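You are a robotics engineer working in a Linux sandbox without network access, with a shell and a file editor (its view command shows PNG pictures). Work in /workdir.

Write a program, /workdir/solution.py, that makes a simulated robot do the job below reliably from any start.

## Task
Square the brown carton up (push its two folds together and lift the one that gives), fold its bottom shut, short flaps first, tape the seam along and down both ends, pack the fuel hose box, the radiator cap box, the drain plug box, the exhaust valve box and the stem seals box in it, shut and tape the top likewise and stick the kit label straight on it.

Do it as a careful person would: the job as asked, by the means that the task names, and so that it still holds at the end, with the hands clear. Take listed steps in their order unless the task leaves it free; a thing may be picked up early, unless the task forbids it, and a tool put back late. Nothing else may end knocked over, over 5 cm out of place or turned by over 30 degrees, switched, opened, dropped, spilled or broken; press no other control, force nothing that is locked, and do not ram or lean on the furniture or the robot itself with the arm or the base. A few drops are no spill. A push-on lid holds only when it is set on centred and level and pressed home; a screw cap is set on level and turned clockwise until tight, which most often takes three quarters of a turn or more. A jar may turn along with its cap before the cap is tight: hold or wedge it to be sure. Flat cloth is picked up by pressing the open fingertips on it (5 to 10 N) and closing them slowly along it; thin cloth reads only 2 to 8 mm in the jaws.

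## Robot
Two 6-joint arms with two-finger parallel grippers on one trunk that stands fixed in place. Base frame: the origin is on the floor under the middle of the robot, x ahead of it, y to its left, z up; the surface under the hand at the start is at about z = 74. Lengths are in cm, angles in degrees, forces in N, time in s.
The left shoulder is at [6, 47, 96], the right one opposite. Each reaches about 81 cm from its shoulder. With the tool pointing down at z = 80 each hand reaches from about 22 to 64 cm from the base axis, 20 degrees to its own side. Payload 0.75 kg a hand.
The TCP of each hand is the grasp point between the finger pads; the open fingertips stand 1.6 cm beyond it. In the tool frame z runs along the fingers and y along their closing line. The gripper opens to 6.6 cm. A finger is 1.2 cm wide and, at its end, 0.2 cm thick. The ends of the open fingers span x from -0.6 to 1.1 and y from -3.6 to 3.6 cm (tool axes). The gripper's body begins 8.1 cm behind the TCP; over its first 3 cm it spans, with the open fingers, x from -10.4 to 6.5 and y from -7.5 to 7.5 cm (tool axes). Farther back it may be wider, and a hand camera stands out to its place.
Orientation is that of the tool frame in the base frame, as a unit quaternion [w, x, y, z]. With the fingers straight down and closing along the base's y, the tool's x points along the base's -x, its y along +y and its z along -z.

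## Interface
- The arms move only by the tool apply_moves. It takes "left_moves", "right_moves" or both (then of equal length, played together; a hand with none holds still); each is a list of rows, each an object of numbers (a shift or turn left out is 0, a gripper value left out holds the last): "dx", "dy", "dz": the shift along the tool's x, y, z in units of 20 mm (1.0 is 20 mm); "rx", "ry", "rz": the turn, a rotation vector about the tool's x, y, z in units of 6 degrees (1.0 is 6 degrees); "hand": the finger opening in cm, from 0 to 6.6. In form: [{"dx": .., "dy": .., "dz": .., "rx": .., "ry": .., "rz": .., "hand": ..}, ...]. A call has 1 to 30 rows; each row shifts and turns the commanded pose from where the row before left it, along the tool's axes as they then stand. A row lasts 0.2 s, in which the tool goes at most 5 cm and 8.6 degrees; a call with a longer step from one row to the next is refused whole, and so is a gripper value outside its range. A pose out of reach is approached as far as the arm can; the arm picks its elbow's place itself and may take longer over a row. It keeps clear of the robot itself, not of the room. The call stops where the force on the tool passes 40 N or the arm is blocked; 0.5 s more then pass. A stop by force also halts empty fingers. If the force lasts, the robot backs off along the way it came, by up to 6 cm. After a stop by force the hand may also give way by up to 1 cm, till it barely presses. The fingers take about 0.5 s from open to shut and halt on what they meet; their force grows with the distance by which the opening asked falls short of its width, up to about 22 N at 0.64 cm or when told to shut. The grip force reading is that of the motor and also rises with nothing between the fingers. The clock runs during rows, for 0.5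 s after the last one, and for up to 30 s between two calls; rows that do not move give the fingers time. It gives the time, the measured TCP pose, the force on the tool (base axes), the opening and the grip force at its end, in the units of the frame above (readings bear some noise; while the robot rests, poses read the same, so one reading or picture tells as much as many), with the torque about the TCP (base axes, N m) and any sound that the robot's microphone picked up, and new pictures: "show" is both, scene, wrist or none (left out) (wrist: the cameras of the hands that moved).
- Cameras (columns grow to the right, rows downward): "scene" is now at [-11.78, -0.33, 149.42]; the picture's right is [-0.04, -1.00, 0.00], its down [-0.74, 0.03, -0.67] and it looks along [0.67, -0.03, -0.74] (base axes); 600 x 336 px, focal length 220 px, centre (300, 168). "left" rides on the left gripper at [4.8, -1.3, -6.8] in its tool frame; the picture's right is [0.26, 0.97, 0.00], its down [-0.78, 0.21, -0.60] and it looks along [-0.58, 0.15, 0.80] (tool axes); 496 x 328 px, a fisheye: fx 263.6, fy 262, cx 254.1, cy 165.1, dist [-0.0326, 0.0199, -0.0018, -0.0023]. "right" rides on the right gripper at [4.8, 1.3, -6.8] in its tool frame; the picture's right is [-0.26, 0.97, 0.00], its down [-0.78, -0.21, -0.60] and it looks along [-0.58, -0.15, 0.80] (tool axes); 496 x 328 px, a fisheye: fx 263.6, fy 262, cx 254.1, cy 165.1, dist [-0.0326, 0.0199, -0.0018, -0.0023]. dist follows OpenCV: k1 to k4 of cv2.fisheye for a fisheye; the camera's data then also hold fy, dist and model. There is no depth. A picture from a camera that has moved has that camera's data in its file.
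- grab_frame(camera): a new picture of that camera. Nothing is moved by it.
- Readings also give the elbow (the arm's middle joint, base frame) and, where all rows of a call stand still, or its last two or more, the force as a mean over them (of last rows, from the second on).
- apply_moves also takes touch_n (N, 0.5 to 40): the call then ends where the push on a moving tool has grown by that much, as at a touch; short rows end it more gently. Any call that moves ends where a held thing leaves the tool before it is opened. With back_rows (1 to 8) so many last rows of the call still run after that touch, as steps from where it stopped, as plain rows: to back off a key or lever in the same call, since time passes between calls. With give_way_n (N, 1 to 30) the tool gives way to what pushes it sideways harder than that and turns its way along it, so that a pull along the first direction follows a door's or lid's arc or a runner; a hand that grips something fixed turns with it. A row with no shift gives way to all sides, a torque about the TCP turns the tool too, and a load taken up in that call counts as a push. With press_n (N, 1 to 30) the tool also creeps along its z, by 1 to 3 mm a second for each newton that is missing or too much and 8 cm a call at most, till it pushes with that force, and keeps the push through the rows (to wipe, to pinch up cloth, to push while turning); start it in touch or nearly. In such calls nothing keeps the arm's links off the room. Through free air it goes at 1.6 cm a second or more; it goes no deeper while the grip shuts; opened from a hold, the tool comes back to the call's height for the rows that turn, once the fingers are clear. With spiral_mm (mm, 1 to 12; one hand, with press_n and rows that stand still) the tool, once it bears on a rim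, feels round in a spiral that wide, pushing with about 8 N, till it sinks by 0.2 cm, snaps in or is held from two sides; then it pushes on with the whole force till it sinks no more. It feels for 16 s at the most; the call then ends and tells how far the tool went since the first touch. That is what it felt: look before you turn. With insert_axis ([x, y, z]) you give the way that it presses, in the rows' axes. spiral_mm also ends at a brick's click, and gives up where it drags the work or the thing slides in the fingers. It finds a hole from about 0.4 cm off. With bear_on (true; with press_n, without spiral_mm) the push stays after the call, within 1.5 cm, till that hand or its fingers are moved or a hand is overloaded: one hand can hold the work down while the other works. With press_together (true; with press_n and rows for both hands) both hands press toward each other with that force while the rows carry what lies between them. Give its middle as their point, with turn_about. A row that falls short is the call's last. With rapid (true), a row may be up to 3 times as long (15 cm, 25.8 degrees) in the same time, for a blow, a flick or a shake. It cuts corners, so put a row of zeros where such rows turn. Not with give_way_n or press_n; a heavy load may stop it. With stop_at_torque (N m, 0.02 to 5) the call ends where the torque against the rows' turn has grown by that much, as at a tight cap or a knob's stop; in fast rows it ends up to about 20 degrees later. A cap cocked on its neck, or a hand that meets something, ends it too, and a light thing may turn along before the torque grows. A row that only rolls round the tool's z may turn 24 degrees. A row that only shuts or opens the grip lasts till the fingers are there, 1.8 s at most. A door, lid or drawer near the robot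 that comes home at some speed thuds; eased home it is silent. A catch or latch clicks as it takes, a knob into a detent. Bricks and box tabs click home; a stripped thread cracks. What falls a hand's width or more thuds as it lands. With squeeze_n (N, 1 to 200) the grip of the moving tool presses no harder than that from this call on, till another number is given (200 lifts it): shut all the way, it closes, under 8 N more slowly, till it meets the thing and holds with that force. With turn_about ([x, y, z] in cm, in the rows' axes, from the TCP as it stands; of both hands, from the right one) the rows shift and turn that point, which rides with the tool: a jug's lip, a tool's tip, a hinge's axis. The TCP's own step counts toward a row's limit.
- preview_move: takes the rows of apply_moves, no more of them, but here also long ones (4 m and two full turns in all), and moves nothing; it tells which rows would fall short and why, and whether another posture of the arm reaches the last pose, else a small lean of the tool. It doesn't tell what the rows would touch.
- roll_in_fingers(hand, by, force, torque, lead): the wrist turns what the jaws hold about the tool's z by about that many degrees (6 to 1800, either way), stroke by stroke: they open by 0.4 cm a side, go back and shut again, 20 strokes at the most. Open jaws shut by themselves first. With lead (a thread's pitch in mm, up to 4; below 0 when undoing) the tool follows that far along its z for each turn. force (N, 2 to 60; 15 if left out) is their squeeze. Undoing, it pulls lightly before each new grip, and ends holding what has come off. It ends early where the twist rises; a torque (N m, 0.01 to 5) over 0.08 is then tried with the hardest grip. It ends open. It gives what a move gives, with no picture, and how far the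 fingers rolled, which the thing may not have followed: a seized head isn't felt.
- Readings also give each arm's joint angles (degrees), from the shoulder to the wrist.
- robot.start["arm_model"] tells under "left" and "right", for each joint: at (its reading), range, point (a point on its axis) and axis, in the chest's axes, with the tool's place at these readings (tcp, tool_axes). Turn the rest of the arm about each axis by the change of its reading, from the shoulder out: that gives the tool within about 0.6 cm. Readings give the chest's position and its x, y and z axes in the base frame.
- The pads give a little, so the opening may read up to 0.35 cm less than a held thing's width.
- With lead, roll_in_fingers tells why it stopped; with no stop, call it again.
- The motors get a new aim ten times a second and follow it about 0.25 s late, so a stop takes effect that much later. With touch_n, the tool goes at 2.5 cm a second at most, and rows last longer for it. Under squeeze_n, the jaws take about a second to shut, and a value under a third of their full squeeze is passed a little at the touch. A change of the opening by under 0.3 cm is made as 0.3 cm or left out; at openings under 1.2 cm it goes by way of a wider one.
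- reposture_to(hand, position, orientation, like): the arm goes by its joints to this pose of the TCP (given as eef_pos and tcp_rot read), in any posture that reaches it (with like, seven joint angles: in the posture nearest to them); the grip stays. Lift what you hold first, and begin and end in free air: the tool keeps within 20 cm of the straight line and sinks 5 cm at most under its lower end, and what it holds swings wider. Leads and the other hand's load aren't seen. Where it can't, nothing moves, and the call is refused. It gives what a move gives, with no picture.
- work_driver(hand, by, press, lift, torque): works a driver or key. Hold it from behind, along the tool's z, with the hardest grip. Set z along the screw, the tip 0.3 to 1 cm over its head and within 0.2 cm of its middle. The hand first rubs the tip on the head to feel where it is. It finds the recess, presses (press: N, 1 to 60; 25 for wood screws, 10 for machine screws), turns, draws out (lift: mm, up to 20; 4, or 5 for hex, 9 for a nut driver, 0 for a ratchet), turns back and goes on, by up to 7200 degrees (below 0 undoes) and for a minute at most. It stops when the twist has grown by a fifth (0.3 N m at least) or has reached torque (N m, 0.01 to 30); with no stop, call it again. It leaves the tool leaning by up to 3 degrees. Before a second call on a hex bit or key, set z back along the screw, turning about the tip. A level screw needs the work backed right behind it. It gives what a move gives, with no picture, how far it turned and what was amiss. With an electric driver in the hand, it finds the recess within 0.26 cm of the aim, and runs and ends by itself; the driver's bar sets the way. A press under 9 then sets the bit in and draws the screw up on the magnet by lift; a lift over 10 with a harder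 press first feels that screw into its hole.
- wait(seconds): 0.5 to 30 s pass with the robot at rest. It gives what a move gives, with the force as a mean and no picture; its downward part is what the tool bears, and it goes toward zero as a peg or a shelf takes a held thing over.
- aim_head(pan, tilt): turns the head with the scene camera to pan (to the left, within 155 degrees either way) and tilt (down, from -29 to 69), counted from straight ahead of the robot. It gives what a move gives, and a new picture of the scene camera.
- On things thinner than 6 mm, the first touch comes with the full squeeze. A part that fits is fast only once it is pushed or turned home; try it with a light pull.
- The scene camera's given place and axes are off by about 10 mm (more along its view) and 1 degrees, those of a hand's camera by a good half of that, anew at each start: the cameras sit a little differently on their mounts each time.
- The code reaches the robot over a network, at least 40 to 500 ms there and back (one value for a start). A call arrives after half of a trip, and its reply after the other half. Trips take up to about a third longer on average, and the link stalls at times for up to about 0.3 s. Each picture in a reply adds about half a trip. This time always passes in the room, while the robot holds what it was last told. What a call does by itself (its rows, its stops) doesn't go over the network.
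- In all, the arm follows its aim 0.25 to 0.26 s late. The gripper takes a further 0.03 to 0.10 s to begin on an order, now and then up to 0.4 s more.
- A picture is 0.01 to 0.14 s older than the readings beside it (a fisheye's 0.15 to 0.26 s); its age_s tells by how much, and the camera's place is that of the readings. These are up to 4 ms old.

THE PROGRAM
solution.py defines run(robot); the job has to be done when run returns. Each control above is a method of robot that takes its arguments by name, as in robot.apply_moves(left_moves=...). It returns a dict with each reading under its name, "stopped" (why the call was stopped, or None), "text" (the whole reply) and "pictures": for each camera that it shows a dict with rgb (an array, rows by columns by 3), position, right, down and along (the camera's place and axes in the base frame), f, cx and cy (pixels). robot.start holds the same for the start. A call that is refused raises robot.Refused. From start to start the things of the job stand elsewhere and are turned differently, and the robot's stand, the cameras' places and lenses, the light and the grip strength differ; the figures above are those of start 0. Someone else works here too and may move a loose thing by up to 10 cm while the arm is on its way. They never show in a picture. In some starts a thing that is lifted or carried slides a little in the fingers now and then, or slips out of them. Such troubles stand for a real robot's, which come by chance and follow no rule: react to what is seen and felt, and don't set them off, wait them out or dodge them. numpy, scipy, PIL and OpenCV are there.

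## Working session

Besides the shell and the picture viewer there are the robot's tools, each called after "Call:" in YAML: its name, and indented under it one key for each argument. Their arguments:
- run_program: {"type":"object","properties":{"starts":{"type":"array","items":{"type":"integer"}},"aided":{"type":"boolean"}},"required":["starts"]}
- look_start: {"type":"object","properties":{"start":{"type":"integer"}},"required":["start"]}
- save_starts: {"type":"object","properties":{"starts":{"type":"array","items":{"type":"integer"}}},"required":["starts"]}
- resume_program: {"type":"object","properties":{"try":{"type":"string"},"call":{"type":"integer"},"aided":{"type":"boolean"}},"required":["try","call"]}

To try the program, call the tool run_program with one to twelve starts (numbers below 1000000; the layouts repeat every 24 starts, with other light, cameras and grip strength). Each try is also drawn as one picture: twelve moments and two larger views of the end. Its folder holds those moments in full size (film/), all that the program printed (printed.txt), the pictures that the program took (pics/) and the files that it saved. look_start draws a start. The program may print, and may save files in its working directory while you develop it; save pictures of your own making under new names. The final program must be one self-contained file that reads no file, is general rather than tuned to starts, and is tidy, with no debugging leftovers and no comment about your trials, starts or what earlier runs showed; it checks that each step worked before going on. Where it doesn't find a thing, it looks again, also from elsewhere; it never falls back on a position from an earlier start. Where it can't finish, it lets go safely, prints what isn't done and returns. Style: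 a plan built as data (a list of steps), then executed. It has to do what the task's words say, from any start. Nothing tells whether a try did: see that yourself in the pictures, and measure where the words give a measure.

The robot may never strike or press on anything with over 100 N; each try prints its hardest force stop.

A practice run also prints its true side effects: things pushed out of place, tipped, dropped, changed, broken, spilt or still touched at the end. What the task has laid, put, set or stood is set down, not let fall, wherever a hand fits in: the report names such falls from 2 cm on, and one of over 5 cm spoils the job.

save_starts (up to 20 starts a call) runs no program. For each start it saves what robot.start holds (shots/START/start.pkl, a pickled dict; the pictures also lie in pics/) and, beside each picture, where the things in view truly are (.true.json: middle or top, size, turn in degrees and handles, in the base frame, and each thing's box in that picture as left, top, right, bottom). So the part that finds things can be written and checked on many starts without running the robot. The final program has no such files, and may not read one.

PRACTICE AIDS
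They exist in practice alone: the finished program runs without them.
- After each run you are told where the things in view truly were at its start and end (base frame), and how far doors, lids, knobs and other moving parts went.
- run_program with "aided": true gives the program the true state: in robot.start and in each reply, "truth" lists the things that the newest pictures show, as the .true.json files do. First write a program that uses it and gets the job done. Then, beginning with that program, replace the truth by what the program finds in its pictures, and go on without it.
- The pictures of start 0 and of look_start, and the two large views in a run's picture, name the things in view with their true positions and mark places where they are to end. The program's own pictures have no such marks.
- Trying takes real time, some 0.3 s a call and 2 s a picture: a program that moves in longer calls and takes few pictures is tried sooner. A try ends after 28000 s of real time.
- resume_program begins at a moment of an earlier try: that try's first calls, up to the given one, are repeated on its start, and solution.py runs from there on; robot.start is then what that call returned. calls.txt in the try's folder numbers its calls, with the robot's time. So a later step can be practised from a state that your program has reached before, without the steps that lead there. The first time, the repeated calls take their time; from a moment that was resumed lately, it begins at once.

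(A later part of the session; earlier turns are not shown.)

View /workdir/v/a.png

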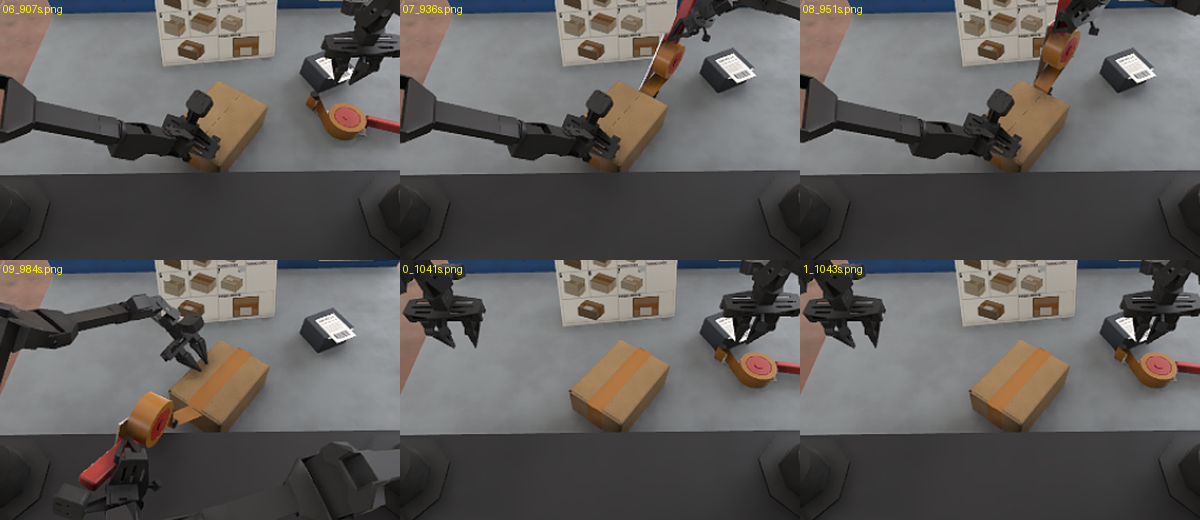

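```bash
cd /workdir && ls && wc -l src/*.py && cat b.sh && cat src/core.py
```

```text
b.sh
design.py
dry.py
e.py
ed.py
film.sh
ik1.py
last.sh
lay.py
lay2.py
mont.py
old
pic.sh
pics
rec.py
runs
shots
show.sh
sid.py
sid2.py
solution.py
src
start0
sum.sh
t.py
t1.py
t2.py
t3.py
tb.py
tc.py
tcal.py
tf.py
tk.py
tools.py
tt.py
v
zoom.py
   78 src/carton.py
  312 src/core.py
  159 src/dbg.py
    8 src/e1.py
   28 src/e2.py
   81 src/explore_base.py
  168 src/eyes.py
   52 src/eyes_true.py
   55 src/gun.py
  759 src/steps.py
  194 src/vision.py
    1 src/x.py
 1895 total
#!/bin/bash
cd /workdir; cat src/core.py src/carton.py src/vision.py src/eyes.py ${EYES:-src/eyes_true.py} src/steps.py src/dbg.py src/x.py > solution.py; python3 -c "import ast;ast.parse(open('/workdir/solution.py').read())"
import re
from collections import namedtuple
from functools import partial
from itertools import product

import numpy as np
import cv2
from scipy import ndimage
from scipy.spatial import ConvexHull
from scipy.spatial.transform import Rotation

X, Y, Z = np.eye(3)
TABLE = 74.0
HANDS = ('left', 'right')
CAMERAS = ('scene', *HANDS)


class Trouble(Exception):
    """A step did not work."""


def require(fact, complaint):
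    if not fact:
        raise Trouble(complaint)


# ---------------------------------------------------------------- geometry

def vec(*v):
    return np.array(v, float)


def unit(v):
    v = np.asarray(v, float)
    return v / np.linalg.norm(v, axis=-1, keepdims=True)


def sin(deg):
    return np.sin(np.radians(deg))


def cos(deg):
    return np.cos(np.radians(deg))


def heading(v):
    return np.degrees(np.arctan2(v[1], v[0]))


def wrap(deg, period=360):
    return (deg + period / 2) % period - period / 2


def rot(axis, deg):
    return Rotation.from_rotvec(unit(axis) * np.radians(deg)).as_matrix()


def turn_vector(R):
    return np.degrees(Rotation.from_matrix(R).as_rotvec())


def turn_matrix(v):
    return Rotation.from_rotvec(np.radians(v)).as_matrix()


def frame(z, x=None, y=None):
    """The rotation with this z axis whose x (or y) axis is nearest to the one given."""
    z = unit(z)
    if x is None:
        x = np.cross(y, z)
    x = unit(np.asarray(x, float) - z * np.dot(x, z))
    return np.column_stack([x, np.cross(z, x), z])


class Pose:
    """A rigid transform: pose @ pose composes, pose @ points maps points."""

    def __init__(self, p=(0, 0, 0), R=np.eye(3)):
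        self.p, self.R = np.array(p, float), np.array(R, float)

    def __matmul__(self, other):
        if isinstance(other, Pose):
            return Pose(self.p + self.R @ other.p, self.R @ other.R)
        return np.asarray(other, float) @ self.R.T + self.p

    def __add__(self, shift):
        return Pose(self.p + shift, self.R)

    def inv(self):
        return Pose(-self.R.T @ self.p, self.R.T)

    def back(self, distance):
        return self + -distance * self.R[:, 2]

    def turned(self, axis, deg, about=None):
        about = self.p if about is None else np.asarray(about, float)
        R = rot(axis, deg)
        return Pose(about + R @ (self.p - about), R @ self.R)

    def toward(self, other, share):
        turn = turn_vector(self.R.T @ other.R)
        return Pose(self.p + share * (other.p - self.p), self.R @ turn_matrix(share * turn))

    def gap(self, other):
        return np.linalg.norm(self.p - other.p), np.linalg.norm(turn_vector(self.R.T @ other.R))


DOWN = frame(-Z, x=-X)
TIP = 1.6


def tip_at(point, R):
    """The TCP pose that has the fingertips at this point."""
    return Pose(point, R).back(TIP)


# ---------------------------------------------------------------- arms

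SHOULDER = {'left': vec(6, 47, 96), 'right': vec(6, -47, 96)}
MIRROR = {'left': -1, 'right': 1}
UPPER_ARM, FOREARM, WRIST_TO_TCP, CRANK = 30.585, 30.0, 19.98, 11.227
JOINT_RANGE = np.array([[-175, 175], [-104, 70], [16, 178], [-175, 175], [-105, 126], [-175, 175]], float)


def joints_for(hand, pose, near=None):
    """The six joint angles for a TCP pose (wrist posture nearest to `near`), or None."""
    wrist = pose.back(WRIST_TO_TCP).p - SHOULDER[hand]
    d = np.linalg.norm(wrist)
    if not 8 < d < UPPER_ARM + FOREARM:
        return None
    swing = heading(wrist)
    lean = heading((wrist[2], np.hypot(*wrist[:2])))
    upper = lean - CRANK - np.degrees(np.arccos((UPPER_ARM**2 + d * d - FOREARM**2) / (2 * UPPER_ARM * d)))
    fore = lean + np.degrees(np.arccos((FOREARM**2 + d * d - UPPER_ARM**2) / (2 * FOREARM * d)))
    M = (rot(Z, swing) @ rot(Y, fore)).T @ pose.R
    roll, bend, spin = heading(M[:, 2]), np.degrees(np.arccos(np.clip(M[2, 2], -1, 1))), heading((-M[2, 0], M[2, 1]))
    m = MIRROR[hand]
    q = vec(m * swing, upper, fore - upper, m * roll, bend, m * spin)
    if near is not None and abs(wrap(q[3] - near[3])) > 90:
        q[3:] = wrap(q[3] + 180), -bend, wrap(q[5] + 180)
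    if near is not None:
        q[[3, 5]] = near[[3, 5]] + wrap(q[[3, 5]] - near[[3, 5]])
    return q


def pose_for(hand, q):
    """The TCP pose at these joint angles."""
    m = MIRROR[hand]
    swing = rot(Z, m * q[0])
    fore = swing @ rot(Y, q[1] + q[2])
    wrist = SHOULDER[hand] + UPPER_ARM * swing @ rot(Y, q[1] + CRANK) @ Z + FOREARM * fore @ Z
    return Pose(wrist, fore @ rot(Z, m * q[3]) @ rot(Y, q[4]) @ rot(Z, m * q[5])).back(-WRIST_TO_TCP)


def swing(hand, start, goal, steps=12):
    """The poses on the way from start to goal when all joints turn evenly."""
    a, b = (joints_for(hand, within_reach(hand, pose)) for pose in (start, goal))
    if a is None or b is None:
        raise Trouble(f'the {hand} hand cannot reach {np.round(goal.p)}')
    return [pose_for(hand, a + (b - a) * (i + 1) / steps) for i in range(steps)]


def within_reach(hand, pose):
    """The pose, leant about the fingertips as far as it takes to keep the elbow bent."""
    tips = pose.back(-TIP).p
    for lean in range(35):
        leant = pose.turned(np.cross(pose.R[:, 2], tips - SHOULDER[hand]), lean, tips)
        if np.linalg.norm(leant.back(WRIST_TO_TCP).p - SHOULDER[hand]) < 59.5 and joints_for(hand, leant)[1] < 66:
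            if lean: LEANS.append((hand, lean))
            return leant
    return pose


def joint_room(q):
    """How many degrees the joints stay off their nearest limit."""
    return -99.0 if q is None else float(min((q - JOINT_RANGE[:, 0]).min(), (JOINT_RANGE[:, 1] - q).min()))


def in_step(paths, shift, turn):
    """Cuts the hands' paths into equally many short steps; wide turns go the way that suits the wrist's joints."""
    steps = {hand: [] for hand in paths}
    for leg in range(1, max(map(len, paths.values()))):
        ends = {hand: (path[min(leg, len(path)) - 1], path[min(leg, len(path) - 1)]) for hand, path in paths.items()}
        count = max(1, int(np.ceil((np.array([a.gap(b) for a, b in ends.values()]) / (shift, turn)).max() - 1e-6)))
        for hand, (a, b) in ends.items():
            line = [a.toward(b, (i + 1) / count) for i in range(count)]
            turns = swing(hand, a, b, count) if a.gap(b)[1] > 25 else line
            steps[hand] += [Pose(at.p, turned.R) for at, turned in zip(line, turns)]
    return steps


def sag_and_friction(hand, q, load):
    """Per joint, in degrees: how far gravity bends it off its command, and how far friction holds it back."""
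    m = MIRROR[hand]
    fore = rot(Z, m * q[0]) @ rot(Y, q[1] + q[2])
    tool = pose_for(hand, q).R[:, 2]
    levers = vec(sin(q[1] + CRANK), sin(q[1] + q[2]), tool @ rot(Z, m * q[0]) @ X)
    shoulder = levers @ (vec(1.13, 0.68, 0.29) + load * vec(0.29, 0.29, 0.19))
    elbow = levers @ (vec(0, 0.44, 0) + load * vec(0, 0.29, 0.19))
    droop = np.cross(Z, tool)
    sag = vec(0, shoulder, elbow, 0.4 * m * droop @ fore[:, 2], 0.13 * droop @ fore @ rot(Z, m * q[3]) @ Y, 0)
    return sag, vec(0.15, 0.35 + 0.48 * abs(shoulder), 0.1 + 0.8 * abs(elbow), 0.15, 0.15, 0.15)


class Rig:
    """The robot, driven by absolute poses; the commands lead the soft joints by their sag and friction."""

    def __init__(self, robot):
        self.robot, self.reply = robot, robot.start
        self.load = dict.fromkeys(HANDS, 0.0)
        self.zero = {hand: np.zeros(6) for hand in HANDS}
        self.heard = ''
        self.aim = {hand: self.pose(hand) for hand in HANDS}
        self.sent = dict(self.aim)
        self.lead = {hand: np.zeros(6) for hand in HANDS}

    def rebase(self):
        """Commands both hands anew to where they stand."""
        for hand in HANDS:
            try:
                self.anchor(hand, self.pose(hand), self.joints(hand))
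            except self.robot.Refused:
                self.aim[hand], self.sent[hand] = self.pose(hand), self.correction(hand).inv() @ self.pose(hand)

    def correction(self, hand):
        """The motion from where the motors read the hand to where it is."""
        return pose_for(hand, self.joints(hand)) @ pose_for(hand, self.joints(hand) - self.zero[hand]).inv()

    def pose(self, hand):
        w, x, y, z = self.reply[hand + '_tcp_rot']
        return self.correction(hand) @ Pose(self.reply[hand + '_eef_pos'], Rotation.from_quat([x, y, z, w]).as_matrix())

    def joints(self, hand):
        return np.delete(self.reply[hand + '_joint angles'], 2) + self.zero[hand]

    def force(self, hand):
        return np.array(self.reply[hand + '_force'])

    def opening(self, hand):
        return self.reply[hand + '_gripper_width']

    def lag(self, hand):
        """By how much something holds the hand back from its aim."""
        return self.pose(hand).p - self.aim[hand].p

    def anchor(self, hand, pose, near=None):
        """Goes to a pose in free air by an absolute command, from which later rows count."""
        q = joints_for(hand, pose, near) - self.zero[hand]
        sent = pose_for(hand, q - sag_and_friction(hand, q, self.load[hand])[0])
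        x, y, z, w = Rotation.from_matrix(sent.R).as_quat()
        self.reply = self.robot.reposture_to(hand=hand, position=sent.p.tolist(), orientation=[w, x, y, z],
                                             like=np.insert(q, 2, 0).tolist())
        self.aim[hand], self.sent[hand], self.lead[hand] = pose, sent, np.zeros(6)

    def _command(self, hand, track):
        """The commands that make the hand follow a track of poses."""
        q, commands = joints_for(hand, self.aim[hand], self.joints(hand)), []
        for pose in track:
            before, q = q, joints_for(hand, pose, q)
            if joint_room(q) < 2:
                raise Trouble(f'the {hand} hand cannot reach {np.round(pose.p)} {q}')
            sag, friction = sag_and_friction(hand, q, self.load[hand])
            self.lead[hand] = np.clip(self.lead[hand] + (q - before) / 0.25, -1, 1)
            commands.append(pose_for(hand, q - self.zero[hand] - sag + friction * self.lead[hand]))
        return commands

    def move(self, paths, speed=15.0, spin=35.0, grip=None, rest=0, **options):
        """Leads each hand of `paths` through its poses, in step."""
        paths = {hand: [self.aim[hand]] + [within_reach(hand, pose) for pose in np.atleast_1d(path)] for hand, path in paths.items()}
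        tracks = in_step(paths, 0.2 * speed, 0.2 * spin)
        commands = in_step({hand: [self.sent[hand]] + self._command(hand, tracks[hand]) for hand in paths}, 4.8, 8.3)
        rows = {}
        for hand, poses in commands.items():
            poses = [self.sent[hand]] + poses + poses[-1:] * rest
            rows[hand] = [self._row(a.inv() @ b, (grip or {}).get(hand)) for a, b in zip(poses, poses[1:])]
            self.aim[hand], self.sent[hand] = paths[hand][-1], poses[-1]
        self.heard = ''
        for first in range(0, len(poses) - 1, 30):
            self.reply = self.robot.apply_moves(**{hand + '_moves': rows[hand][first:first + 30] for hand in rows}, **options)
            self.heard += ' '.join(line for line in self.reply['text'].splitlines() if line.startswith('heard'))
            stop = self.reply['stopped'] or ('out of reach' if 'out of reach' in self.reply['text'] else '')
            if stop:
                aims = dict(self.aim)
                self.rebase()
                if 'left the tool' not in stop:
                    near = all(self.aim[hand].gap(aims[hand])[0] < 5 for hand in paths)
                    require('blocked' in stop and near and speed > 1.5, f'a move was stopped: {stop}')
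                    speed = 1.5
                done = (first + int(re.search(r'row (\d+)', stop)[1])) / len(poses)
                onward = {hand: track[int(done * len(track)):] for hand, track in tracks.items()}
                return self.move(aims | onward, speed=speed, spin=spin, grip=grip, rest=rest, **options)

    def press(self, poses, depth, limit, strain):
        """Moves the hands to poses(depth), deeper and deeper till they are held back by `strain`; returns the depth."""
        while True:
            self.move(poses(depth), speed=4)
            held = np.mean([self.lag(hand) @ (pose.p - poses(depth + 1)[hand].p) for hand, pose in poses(depth).items()])
            if held > strain - 0.15 or depth >= limit:
                return depth
            depth = min(limit, depth + strain + 0.15 - max(held, 0))

    def lower(self, hand, pose, doubt):
        """Sets a held thing down at a pose, or where it meets something up to `doubt` higher."""
        self.press(lambda depth: {hand: pose + -depth * Z}, -doubt, 0, 0.7)

    @staticmethod
    def _row(step, opening):
        row = dict(zip(('dx', 'dy', 'dz', 'rx', 'ry', 'rz'), map(float, [*step.p / 2, *turn_vector(step.R) / 6])))
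        return row if opening is None else {**row, 'hand': float(opening)}

    def grip(self, openings, **options):
        self.move({hand: self.aim[hand] for hand in openings}, grip=openings, rest=1, **options)
```

```bash
cd /workdir && cat src/steps.py | head -520
```

```text
# ---------------------------------------------------------------- the steps

BOXES = {'fuel hose box': (10, 4.5, 4), 'radiator cap box': (6.2, 5.5, 4), 'drain plug box': (9, 4.8, 2.6),
         'exhaust valve box': (10.5, 2.8, 2.8), 'stem seals box': (6, 4.5, 2.2)}
PACKING = {'drain plug box': (7.3, 0, 12), 'exhaust valve box': (-3.4, 0, -3), 'fuel hose box': (1.5, 0, 0),
           'radiator cap box': (7.5, 2.6, 6), 'stem seals box': (1.0, 4, 0)}
SIDE = {'left': 1, 'right': -1}
OPEN = 6.6
PARKED = {hand: Pose([22, 64 * s, 102], rot(Z, 30 * s) @ DOWN) for hand, s in SIDE.items()}
READY = {hand: Pose([32, 32 * s, 102], DOWN) for hand, s in SIDE.items()}
GAZES = [(0, 57), (20, 62), (-20, 52)]
LOOKOUTS = [(75, 40, 65, -30, 85, -5), (25, 25, 80, 30, 75, -90), (35, -5, 130, 25, 25, -100),
            (40, 0, 140, 125, 30, 10), (20, 30, 90, 65, 80, 45), (60, 10, 95, 0, 25, 130)]


def both(value):
    return dict.fromkeys(HANDS, value)


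def leaning(toward, tilt, camera=-1):
    """The tool pointing down and `toward` a level direction, its camera under it (-1) or over it (1)."""
    return frame(toward * sin(tilt) - Z * cos(tilt), x=camera * (toward * cos(tilt) + Z * sin(tilt)))


class Job:
    """The robot and what it knows about the things on the table."""

    def __init__(self, robot):
        self.rig = Rig(robot)
        self.eyes = Eyes(self.rig)
        self.carton, self.boxes, self.gun, self.label = None, dict.fromkeys(BOXES), None, None
        self.site = self.bench = self.hold = None
        self.outcomes = []

    def search(self, what, look):
        """What look() finds with the head, which turns elsewhere if need be."""
        for pan, tilt in GAZES:
            if (pan, tilt) != GAZES[0]:
                self.rig.robot.aim_head(pan=pan, tilt=tilt)
            found = look()
            if (pan, tilt) != GAZES[0]:
                self.rig.robot.aim_head(pan=GAZES[0][0], tilt=GAZES[0][1])
            if found:
                return found
        raise Trouble(f'{what} is not to be seen')

    def see_boxes(self):
        self.boxes = self.search('a box', lambda: self.eyes.boxes(list(self.boxes)))

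    def see_gun(self):
        self.gun = self.search('the tape gun', self.eyes.gun)

    def see_label(self):
        self.label = self.search('the label', self.eyes.label)

    def see_carton(self):
        """Looks for the carton in the foreseen outcomes of its last handling, and as it was before."""
        guesses, self.outcomes = self.outcomes + [self.carton], []
        self.carton = self.eyes.carton(guesses)
        return self.carton

    def approach(self, poses, **options):
        """Brings the hands to poses(carton), anew whenever the carton is then seen elsewhere."""
        for _ in range(3):
            before = self.carton.pose
            self.rig.move(poses(self.carton), **options)
            shift, turn = self.see_carton().pose.gap(before)
            if shift < 1.5 and turn < 6:
                break
        return self.carton


def survey(job):
    rig, eyes = job.rig, job.eyes
    rig.robot.aim_head(pan=0, tilt=57)
    for hand in HANDS:
        rig.anchor(hand, READY[hand])
    rig.move(PARKED, speed=22, grip=both(OPEN))
    shots = [('scene', None, eyes.view())]
    for hand in HANDS:
        rig.move({hand: READY[hand]}, speed=22)
        for q in LOOKOUTS:
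            rig.move({hand: swing(hand, rig.aim[hand], pose_for(hand, q))}, speed=22, spin=40, rest=2)
            shots.append((hand, rig.joints(hand), eyes.view(hand)))
        rig.move({hand: swing(hand, rig.aim[hand], READY[hand]) + [PARKED[hand]]}, speed=22, spin=40)
    job.carton = eyes.calibrate(shots)
    rig.rebase()
    job.see_boxes()
    job.see_gun()
    job.see_label()
    job.site = Pose([44, max(job.gun.p[1] + 30, job.label.p[1] + 39, -2), TABLE])
    job.bench = Pose([36, max(job.gun.p[1] + 18, job.label.p[1] + 22, -5), TABLE], rot(Z, 142))


def footing(carton):
    """The level frame on the table under the carton, its y toward the left wall."""
    return Pose([*carton.pose.p[:2], TABLE], rot(Z, heading(carton.pose.R[:, 0]) - 90))


def outside(points, pose, size):
    """How far the nearest of the points lies outside a block (negative inside)."""
    beyond = np.abs(pose.inv() @ points) - np.asarray(size) / 2
    return (np.linalg.norm(np.maximum(beyond, 0), axis=-1) + np.minimum(beyond.max(-1), 0)).min()


def rim(name):
    """Points around a box, just over its foot."""
    length, width, height = BOXES[name]
    return np.array([(x * length / 2, y * width / 2, 1 - height / 2) for x in np.linspace(-1, 1, 5) for y in (-1, 0, 1)])


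FINGERS = np.array([(x * (0.85 + 0.36 * up), y * (3.6 + 0.45 * up), TIP - up)
                    for up in (0, 1.5, 3, 4.5) for x in (-1, 0, 1) for y in (-1, 1)])


def box_grip(job, name):
    """The handiest way to take a box with the left hand, in the box's axes, and how awkward it is."""
    box, (length, width, height) = job.boxes[name], BOXES[name]
    best = np.inf, None
    for flip, shift, tilt, lean, skew in product((0, 180), (0, -length / 5, length / 5), (0, 15, -15, 30, -30, 45, -45),
                                                 (0, 4 * height, -4 * height), (0, 10, -10, 20, -20)):
        cost = abs(shift) / 2 + abs(tilt) / 10 + abs(lean) / 2 + abs(skew) / (OPEN - width)
        if cost < best[0]:
            grip = tip_at([shift, 0, max(-0.4, height / 2 - 2.2)], rot(Z, flip + skew) @ rot(X, lean) @ rot(Y, tilt) @ DOWN)
            q = joints_for('left', box @ grip)
            if joint_room(q) > 5:
                room = min([outside(box @ grip @ FINGERS, job.boxes[other], BOXES[other]) for other in job.boxes if other != name] + [1.2])
                best = min(best, (cost + 8 * (1.2 - room) + abs(q[5]) / 400, grip), key=lambda option: option[0])
    return best


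def take_box(job, name):
    """Lifts a box off the table; returns the grip on it."""
    rig = job.rig
    for _ in range(8):
        cost, grip = box_grip(job, name)
        if cost > 3 and stretch(job.boxes[name]) > 58:
            draw_near(job, name)
        elif hover(job, name, job.boxes[name] @ grip):
            at = job.boxes[name] @ grip
            rig.move({'left': at.back(3.5)}, speed=8)
            rig.move({'left': at}, speed=5)
            rig.grip({'left': 0}, squeeze_n=10)
            rig.move({'left': at + 6 * Z}, speed=10)
            if abs(rig.opening('left') - BOXES[name][1]) < 0.5:
                straight = frame(grip.R[:, 2] * vec(1, 0, 1), y=Y * np.sign(grip.R[1, 1]))
                return Pose(straight @ grip.R.T @ grip.p, straight)
            rig.move({'left': at + 2 * Z}, speed=8)
            look_for_boxes(job)
    raise Trouble(f'the {name} could not be picked up')


def hover(job, name, pose):
    """Looks at a box with the left hand's camera, from behind a pose; tells whether it is where it was taken to be."""
    rig, planned = job.rig, job.boxes[name]
    rig.move({'left': swing('left', rig.aim['left'], pose @ Pose([3, 0, -6]) + 3 * Z)}, grip={'left': OPEN})
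    seen = job.eyes.box(name, planned)
    if seen:
        job.boxes[name] = seen
    else:
        look_for_boxes(job)
    return seen and np.less(seen.gap(planned), (2, 15)).all()


def draw_near(job, name):
    """Drags a box that stands too far off to be gripped toward the left arm, under the fingertips."""
    rig, box = job.rig, job.boxes[name]
    others = [(job.boxes[other], BOXES[other]) for other in job.boxes if other != name] + [(footing(job.carton), (28, 41, 8))]

    def ease(way):
        swept = np.vstack([box @ rim(name) + share * way for share in np.linspace(0.1, 1, 10)])
        return min([outside(swept, *other) for other in others] + [2]) - np.linalg.norm(way) / 10
    ways = [length * rot(Z, turn) @ X for length in range(3, 34, 2) for turn in range(60, 220, 10)]
    way = max((way for way in ways if stretch(box + way) < 56), key=ease)
    finger = tip_at(BOXES[name][2] / 2 * Z - BOXES[name][1] / 6 * unit(way), leaning(unit((box.p - SHOULDER['left']) * (1, 1, 0)), 25))
    if hover(job, name, within_reach('left', finger + box.p)):
        at = within_reach('left', finger + job.boxes[name].p)
        rig.move({'left': at + 2 * Z}, grip={'left': 1.5})
        depth = rig.press(lambda depth: {'left': at + -depth * Z}, 0.3, 1.5, 0.6)
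        rig.move({'left': at + (way - depth * Z)}, speed=6)
        look_for_boxes(job)


def stretch(pose):
    return np.hypot(*(pose.p - SHOULDER['left'])[:2])


def free_spot(job, name, grip, border):
    """The nearest place left of the border where a box can stand apart from the others."""
    spots = [Pose([x, y, TABLE + BOXES[name][2] / 2], rot(Z, yaw))
             for x in range(28, 62, 2) for y in range(34, 72, 2) for yaw in (0, 90, 180, 270)]
    spots.sort(key=lambda spot: -spot.p[1] + 0.3 * spot.p[0] + spot.gap(job.boxes[name])[1] / 30)
    for apart in (4.5, 3.5, 2.5):
        for spot in spots:
            edge = spot @ rim(name)
            if (edge[:, 1].min() > border and job.eyes.on_table(edge).min() > 1.5 + BOXES[name][2] and stretch(spot) < 56
                    and all(outside(edge, job.boxes[other], BOXES[other]) > apart for other in job.boxes if other != name)
                    and joint_room(joints_for('left', spot @ grip)) > 15):
                return spot
    raise Trouble(f'there is no room on the table for the {name}')


def make_room(job):
    rig = job.rig
    border = max(job.site.p[1] + 27, 33)
    for _ in range(12):
        cost = {name: box_grip(job, name)[0] for name in job.boxes}
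        astray = [name for name, box in job.boxes.items()
                  if (box @ rim(name))[:, 1].min() < border - 1.5 or stretch(box) > 58 or cost[name] > 3]
        if not astray:
            return rig.move(READY, speed=22)
        name = min(astray, key=cost.get)
        grip = take_box(job, name)
        at = free_spot(job, name, grip, border) @ grip
        rig.move({'left': swing('left', rig.aim['left'], at + 8 * Z) + [at + 3 * Z]})
        rig.lower('left', at, 1)
        rig.grip({'left': OPEN})
        look_for_boxes(job)
    raise Trouble('the boxes are still in the way')


def slide_flat(job):
    rig = job.rig
    for _ in range(4):
        shift, turn = footing(job.see_carton()).gap(job.site)
        if shift < 3 and turn < 8 or job.carton.square > 17:
            return
        here = footing(job.approach(lambda carton: on_flat(footing(carton), 9), grip=both(OPEN)))
        depth = rig.press(lambda depth: on_flat(here, -depth), 0.5, 2.5, 0.7)
        job.outcomes = [job.carton.carried(job.site @ here.inv())]
        rig.move(on_flat(job.site, -depth), speed=6, spin=15)
        rig.move(on_flat(job.site, 12))
    raise Trouble('the flat carton does not slide')


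def lying(ground, square):
    """The carton on its front wall, opened this far from lying flat around `ground`."""
    return Carton(ground @ Pose([0, WIDTH / 2 * (1 - cos(square)), WIDTH / 2 * sin(square) + CARD], frame(X, x=Y)), square)


def break_open(job):
    """Pushes the flat carton's two folds together and lifts the right one."""
    rig = job.rig
    for tilt in (36, 42, 30, 38):
        if job.see_carton().square > 17:
            return
        ground = footing(job.approach(lambda carton: at_folds(footing(carton) + 9 * Z, tilt, 0, -2),
                                      grip={'left': OPEN, 'right': 3.5}, squeeze_n=200))
        hands = partial(at_folds, ground, tilt)
        job.outcomes, push = [lying(ground, 60), lying(ground, 29)], -2.0
        rig.move(hands(0, push), speed=8)
        for _ in range(4):
            strain = (rig.lag('left') - rig.lag('right')) @ ground.R[:, 1]
            if strain < 1.7:
                push += 2.6 - 1.1 * strain
                rig.move(hands(0, push), speed=4)
        rig.move(through([hands(angle, push - ease) for angle, ease in [(5, 0), (10, 0), (18, 0.5), (30, 1.3), (45, 1.8), (60, 2)]]), speed=4)
        opened = job.see_carton().square > 30
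        job.outcomes = [lying(ground, 29), lying(ground, 2)]
        if opened:
            rig.move(through([hands(angle, push - 2.3) for angle in (75, 88, 98)]), speed=5)
        back = (85, 70, 55, 40, 25, 20) if opened else (40, 20, 5)
        rig.move(through([hands(angle, push - 3.5) for angle in back] + [hands(back[-1], -3)]), speed=10)
        rig.move({hand: [rig.aim[hand] + vec(0, s, 9), READY[hand]] for hand, s in SIDE.items()})
    raise Trouble('the flat carton does not open')


def flap_grips(top, angle, skew=0.0):
    """The hands' poses that hold both upper short flaps at this angle, the walls `skew` off square."""
    grips = {}
    for hand, s in SIDE.items():
        lean = 0 if hand == 'left' else (heading(top.R[:, 0]) % 360 - 90) / 3
        wall = top @ Pose(on_flap(hand, 'short', 0, 0, 0), rot(Z, skew) @ rot(Y, -s * angle))
        grips[hand] = wall @ Pose([0, 0, 7.2], rot(X, -lean) @ frame(-Z, x=Y))
    return grips


def through(stages):
    return {hand: [stage[hand] for stage in stages] for hand in stages[0]}


def stand_up(job):
    """Lifts the lying carton by its upper bottom flap and sets it down on its top flaps."""
    rig = job.rig
    if job.carton.stands:
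        return
    carton = job.approach(lambda carton: {'left': swing('left', rig.aim['left'], on_back_flap(back_hinge(carton), 0, 38) + vec(-2.4, 0, 8))},
                          grip={'left': OPEN})
    hinge, ground = back_hinge(carton), footing(carton)
    rig.move({'left': [on_back_flap(hinge, 0, 38) + vec(x, 0, 1.2) for x in (-2.4, 1.2)]}, speed=8)
    rig.move({'left': on_back_flap(hinge, 0, 0).turned(ground.R[:, 1], 17, ground @ ((FLAP + DECK) * X))}, speed=8)
    rig.grip({'left': 0}, squeeze_n=200)
    require(holds_card(rig, 'left'), 'the bottom flap was missed')
    job.outcomes = [Carton(Pose([36, 1, 87.6], frame(-Z, x=Y)), 47)]
    rig.move({'left': [on_back_flap(Pose([x, -1, TABLE + z]), rise, rise)
                       for x, z, rise in [(39, 22.5, 30), (40, 24, 60), (42, 21.5, 82), (42, 18.8, 90)]]}, speed=8, spin=25)
    rig.grip({'left': OPEN})
    rig.move({'left': [rig.aim['left'] + vec(0, 6, 5.5), READY['left'] + 6 * Z]})
    require(job.see_carton().stands, 'the carton does not stand')


def true_up(job):
    rig, over = job.rig, 43
    for _ in range(4):
        top = take_short_flaps(job)
        job.outcomes = [Carton(job.carton.pose)]
        rig.move(through([flap_grips(top, -8, skew) for skew in (0, over / 2, over, over / 2, 0)]), spin=20)
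        let_go_of_flaps(rig)
        skew = job.see_carton().square - 90
        if abs(skew) < 4:
            return
        over = 43 - skew if skew < 0 else -25
    raise Trouble('the carton does not stay square')


OUTWARD = {('left', 'short'): X, ('right', 'short'): -X, ('left', 'long'): -Y, ('right', 'long'): Y}


def deck(carton):
    """The level frame between the upper long hinges of the standing carton, its x toward the left hand's end."""
    return Pose(carton.pose.p + HINGE_HEIGHT['front'] * Z, rot(Z, 120 + wrap(heading(carton.pose.R[:, 0]) - 120, 180)))


def on_flap(hand, kind, angle, radius, off=0.5):
    """The point, in the deck's axes, this far from a flap's hinge and off its outer face."""
    out = OUTWARD[hand, kind]
    hinge = out * (LENGTH + CARD) / 2 - CARD * Z if kind == 'short' else out * (WIDTH + CARD) / 2
    return hinge + radius * (Z * cos(angle) - out * sin(angle)) + off * (out * cos(angle) + Z * sin(angle))


def folding_short(hand, angle, off=0.3):
    """The open jaws astride a short wall, the inner finger on its flap."""
    tilt, radius = (np.interp(angle, (-30, 20, 60, 120), stages) for stages in ((38, 35, 30, 12), (7, 6, 5, 4.6)))
    R = rot(Z, 90 + 90 * SIDE[hand]) @ rot(X, -15) @ rot(Y, -tilt) @ frame(-Z, x=Y)
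    return tip_at(on_flap(hand, 'short', angle, radius, off) + SIDE[hand] * Y - R[:, 1] * OPEN / 2, R)


def fold_short_flaps(job, creasing):
    """Folds both in; the `creasing` hands pinch theirs against the wall, so that it stays down."""
    rig = job.rig
    first = min(job.carton.upper('short'))
    if first > 45 or max(job.carton.upper('long')) > 35:
        return
    rig.move({hand: deck(job.carton) @ folding_short(hand, first, 4) + 6 * Z for hand in HANDS}, grip=both(OPEN))
    top = deck(job.approach(lambda carton: {hand: deck(carton) @ folding_short(hand, first, 4) for hand in HANDS}))
    job.outcomes = [job.carton.folded({wall: 100 if wall in creasing else 57 for wall in HANDS})]
    rig.move({hand: [top @ folding_short(hand, angle) for angle in np.linspace(first, 105, 8)] for hand in HANDS}, speed=8)
    rig.move({hand: [top @ folding_short(hand, 125), top @ tip_at([SIDE[hand] * (LENGTH / 2 - 0.7), SIDE[hand], -4.2], folding_short(hand, 125).R)]
              for hand in creasing}, speed=6)
    rig.grip(dict.fromkeys(creasing, 1.3), squeeze_n=200)
    rig.grip(dict.fromkeys(creasing, OPEN))
    rig.move({hand: [top @ folding_short(hand, angle, 2) for angle in (90, 60, 30)] + [top @ folding_short(hand, 0, 5)] for hand in HANDS})
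    require(min(job.see_carton().upper('short')) > 35, 'the short flaps do not stay folded')


def take_short_flaps(job):
    """Grips both upper short flaps; returns the deck."""
    rig = job.rig

    def grips(carton, back=0):
        poses = flap_grips(deck(carton), min(-8, np.mean(carton.upper('short'))), carton.pose.R[2, 2] * (90 - carton.square))
        return {hand: pose.back(back) for hand, pose in poses.items()}
    rig.move({hand: pose + 8 * SIDE[hand] * Y for hand, pose in grips(job.carton, 6).items()}, grip=both(OPEN))
    rig.move(grips(job.approach(lambda carton: grips(carton, 6))), speed=10)
    rig.grip(both(0), squeeze_n=200)
    require(all(holds_card(rig, hand) for hand in HANDS), 'the short flaps were missed')
    return deck(job.carton)


def let_go_of_flaps(rig):
    rig.grip(both(OPEN))
    rig.move({hand: rig.aim[hand].back(6) for hand in HANDS})


def turn_for_taping(job):
    rig = job.rig
    shift, turn = (job.bench + (deck(job.see_carton()).p[2] - TABLE) * Z).gap(deck(job.carton))
    if shift < 1.5 and turn < 4 or max(job.carton.upper('short')) > 20:
        return
    here = take_short_flaps(job)
    there = job.bench + (here.p[2] - TABLE) * Z
    job.outcomes = [job.carton.carried(there @ here.inv())]
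    rig.move(through([flap_grips(here.toward(there, share), -12) for share in np.linspace(0, 1, 7)]), speed=8, spin=25)
    let_go_of_flaps(rig)
    shift, turn = deck(job.see_carton()).gap(there)
    require(shift < 4 and turn < 15, 'the carton did not follow the hands')


def folding_long(hand, angle, off=0.5):
    tilt, roll, radius = (np.interp(angle, (-30, 10, 50), stages) for stages in ((46, 42, 42), (32, 24, 18), (7, 6.6, 6)))
    return tip_at(on_flap(hand, 'long', angle, radius, off), rot(Y, 18 if hand == 'left' else -roll) @ leaning(-OUTWARD[hand, 'long'], tilt))


def astride_seam(y, z):
    return tip_at([6.5, y, z], leaning(-X, 42))


def holding_short(inside, z):
    """The left hand's lower finger lying flat on its short flap, this far in from the wall."""
    R = rot(Y, 60) @ frame(-Z, x=-Y)
    return tip_at(vec(LENGTH / 2 - inside, -4.3, z) + R[:, 1] * OPEN / 2, R)


ROLLER = 1.4
ROLLER_AT_WALL = LENGTH / 2 + 0.2 + ROLLER


def gun_grip(pitch):
    """The hand on the tape gun's handle; the gun's axes: origin in the roller, y to the handle, z along the roller."""
    return Pose([3.3, 18.3, 0], frame([0, -cos(pitch), -sin(pitch)], x=[0, -sin(pitch), cos(pitch)]))


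def rolling(top, x, z, lean):
    """The gun over the seam, its roller at x and z in the deck's axes, leaning ahead."""
    return top @ Pose([x, 0, z], frame(Y, y=[sin(lean), 0, cos(lean)]))


def take_gun(job):
    rig = job.rig
    for _ in range(4):
        rig.move({'right': swing('right', rig.aim['right'], (job.gun @ gun_grip(55)).back(10) + 8 * Z)
                  + [(job.gun @ gun_grip(55)).back(7)]}, grip={'right': OPEN})
        seen = job.eyes.near_gun(job.gun)
        if seen and seen.gap(job.gun)[0] < 4:
            job.gun, grip = seen, seen @ gun_grip(55)
            rig.move({'right': [grip.back(5), grip]}, speed=6)
            rig.grip({'right': 0}, squeeze_n=200)
            rig.load['right'] = 1
            rig.move({'right': grip + 20 * Z}, speed=5)
            if holds_gun(rig):
                job.hold = gun_grip(46)
                return rig.move({'right': swing('right', rig.aim['right'], rolling(deck(job.carton), -18, 4, -10) @ job.hold)}, spin=25)
            rig.load['right'] = 0
        rig.move({'right': swing('right', rig.aim['right'] + 5 * Z, PARKED['right'])}, grip={'right': OPEN})
        job.see_gun()
    raise Trouble('the tape gun could not be picked up')


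def tape_seam(job):
    """Rolls the gun up the far wall, along the seam and down the near wall, while the left hand holds the carton."""
    rig, top = job.rig, deck(job.carton)

    def roll(*stages, speed=4):
        rig.move({'right': [rolling(top, *stage) @ job.hold for stage in stages]}, speed=speed, spin=25)

    def press(stage, limit, strain):
        return rig.press(lambda depth: {'right': rolling(top, *stage(depth)) @ job.hold}, 1, limit, strain)

    def sight():
        require(holds_gun(rig), 'the tape gun slipped out of the hand')
        job.hold = job.eyes.held_gun(job.hold)

    def brace(way):
        rig.move({'left': rig.aim['left'] + top.R @ way}, speed=4)
    sight()
    roll((-17, 2, -15), (-16, -4, -25), speed=8)
    sight()
    brace(-X)
    depth = press(lambda depth: (depth - ROLLER_AT_WALL, depth / 4 - 4.5, -33), 5, 2.1)
    roll((depth - ROLLER_AT_WALL, depth / 4 - 0.5, -33), speed=2.5)
    roll((-13.5, 0, -30), (-13.5, 3, -20), (-11.5, 2.8, -3))
    brace(X)
    sight()
    height = ROLLER - press(lambda depth: (-11.3, ROLLER - depth, -3), 3.5, 1.9)
    roll((-3, height, 0), speed=3)
    aside = tip_at([0, -6, 0], leaning(Y, 45))
    rig.move({'left': [top @ astride_seam(0, 4), top @ astride_seam(-9, 4), top @ (aside + vec(3, -5, 4)), top @ aside + 3 * Z]},
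             speed=10, grip={'left': 3})
    rig.press(lambda depth: {'left': top @ aside + -depth * Z}, 1, 3, 2.4)
    roll((11.5, height, 3), (12.5, 1.5, 3), (16, 2.2, 10), (17, 2, 64))
    sight()
    brace(X)
    roll((15, -0.7, 64))
    depth = press(lambda depth: (ROLLER_AT_WALL - depth, depth / 2 - 1.2, 64), 4.5, 1.3)
    roll((ROLLER_AT_WALL - depth, depth / 2 - 5, 64), speed=2.5)
    roll((13.5, -5, 55), (16, -5, 30), (20, -3, 25), (24, 1, 20), (22, 10, 0), speed=7)
    rig.move({'right': rolling(top, -5, 8, 0) @ job.hold + -14 * Y})
    sight()
    brace(-X)
    rig.move({'left': [rig.aim['left'] + 6 * Z, READY['left']]})


def lay_gun_down(job):
    rig = job.rig
    grip = job.gun @ Pose(job.hold.p, gun_grip(55).R)
    rig.move({'right': swing('right', rig.aim['right'], grip + 20 * Z) + [grip + 8 * Z]}, speed=12, spin=25)
    rig.lower('right', grip, 0.5)
    rig.load['right'] = 0
    rig.grip({'right': OPEN})
    rig.move({'right': [grip.back(8)] + swing('right', grip.back(10) + 8 * Z, PARKED['right'])})
    job.see_gun()
    rig.move({'right': READY['right']}, speed=22)


def check_tape(job):
    rig, top = job.rig, deck(job.see_carton())
    shares = [job.eyes.taped('scene', top, -11, 11), job.eyes.taped('scene', top, 14.5, 16.5)]
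    rig.move({'right': swing('right', rig.aim['right'], top @ Pose([-21, 9, 6], rot(Z, -30) @ DOWN))}, rest=2)
    shares.append(job.eyes.taped('right', top, -16.5, -14.5))
    rig.move({'right': swing('right', rig.aim['right'], READY['right'])})
    require(min(shares) > 0.8, 'the tape does not run along the whole seam and down both ends')


REST_HEIGHTS = (13.62, 8.85, 5.2)
ROLL_GRIPS = (tip_at([12.2, -5.4, -14.4], leaning(Y, 65)), tip_at([12.2, -10, -6], leaning(Y, 72)))


def quarters(carton):
    """By how many quarter turns the carton is off standing bottom up."""
    return round(1 + carton.pose.R[2, 2])


def roll_over(job, quarter):
    """Rolls the carton a quarter turn to the right by a short top flap; a finger first pushes the long one aside."""
    rig, grip = job.rig, ROLL_GRIPS[quarter]
    if quarters(job.carton) > quarter:
        return
    rig.move({'left': swing('left', rig.aim['left'], deck(job.carton) @ (grip + vec(0, -14, 14)))}, grip={'left': 4})
```

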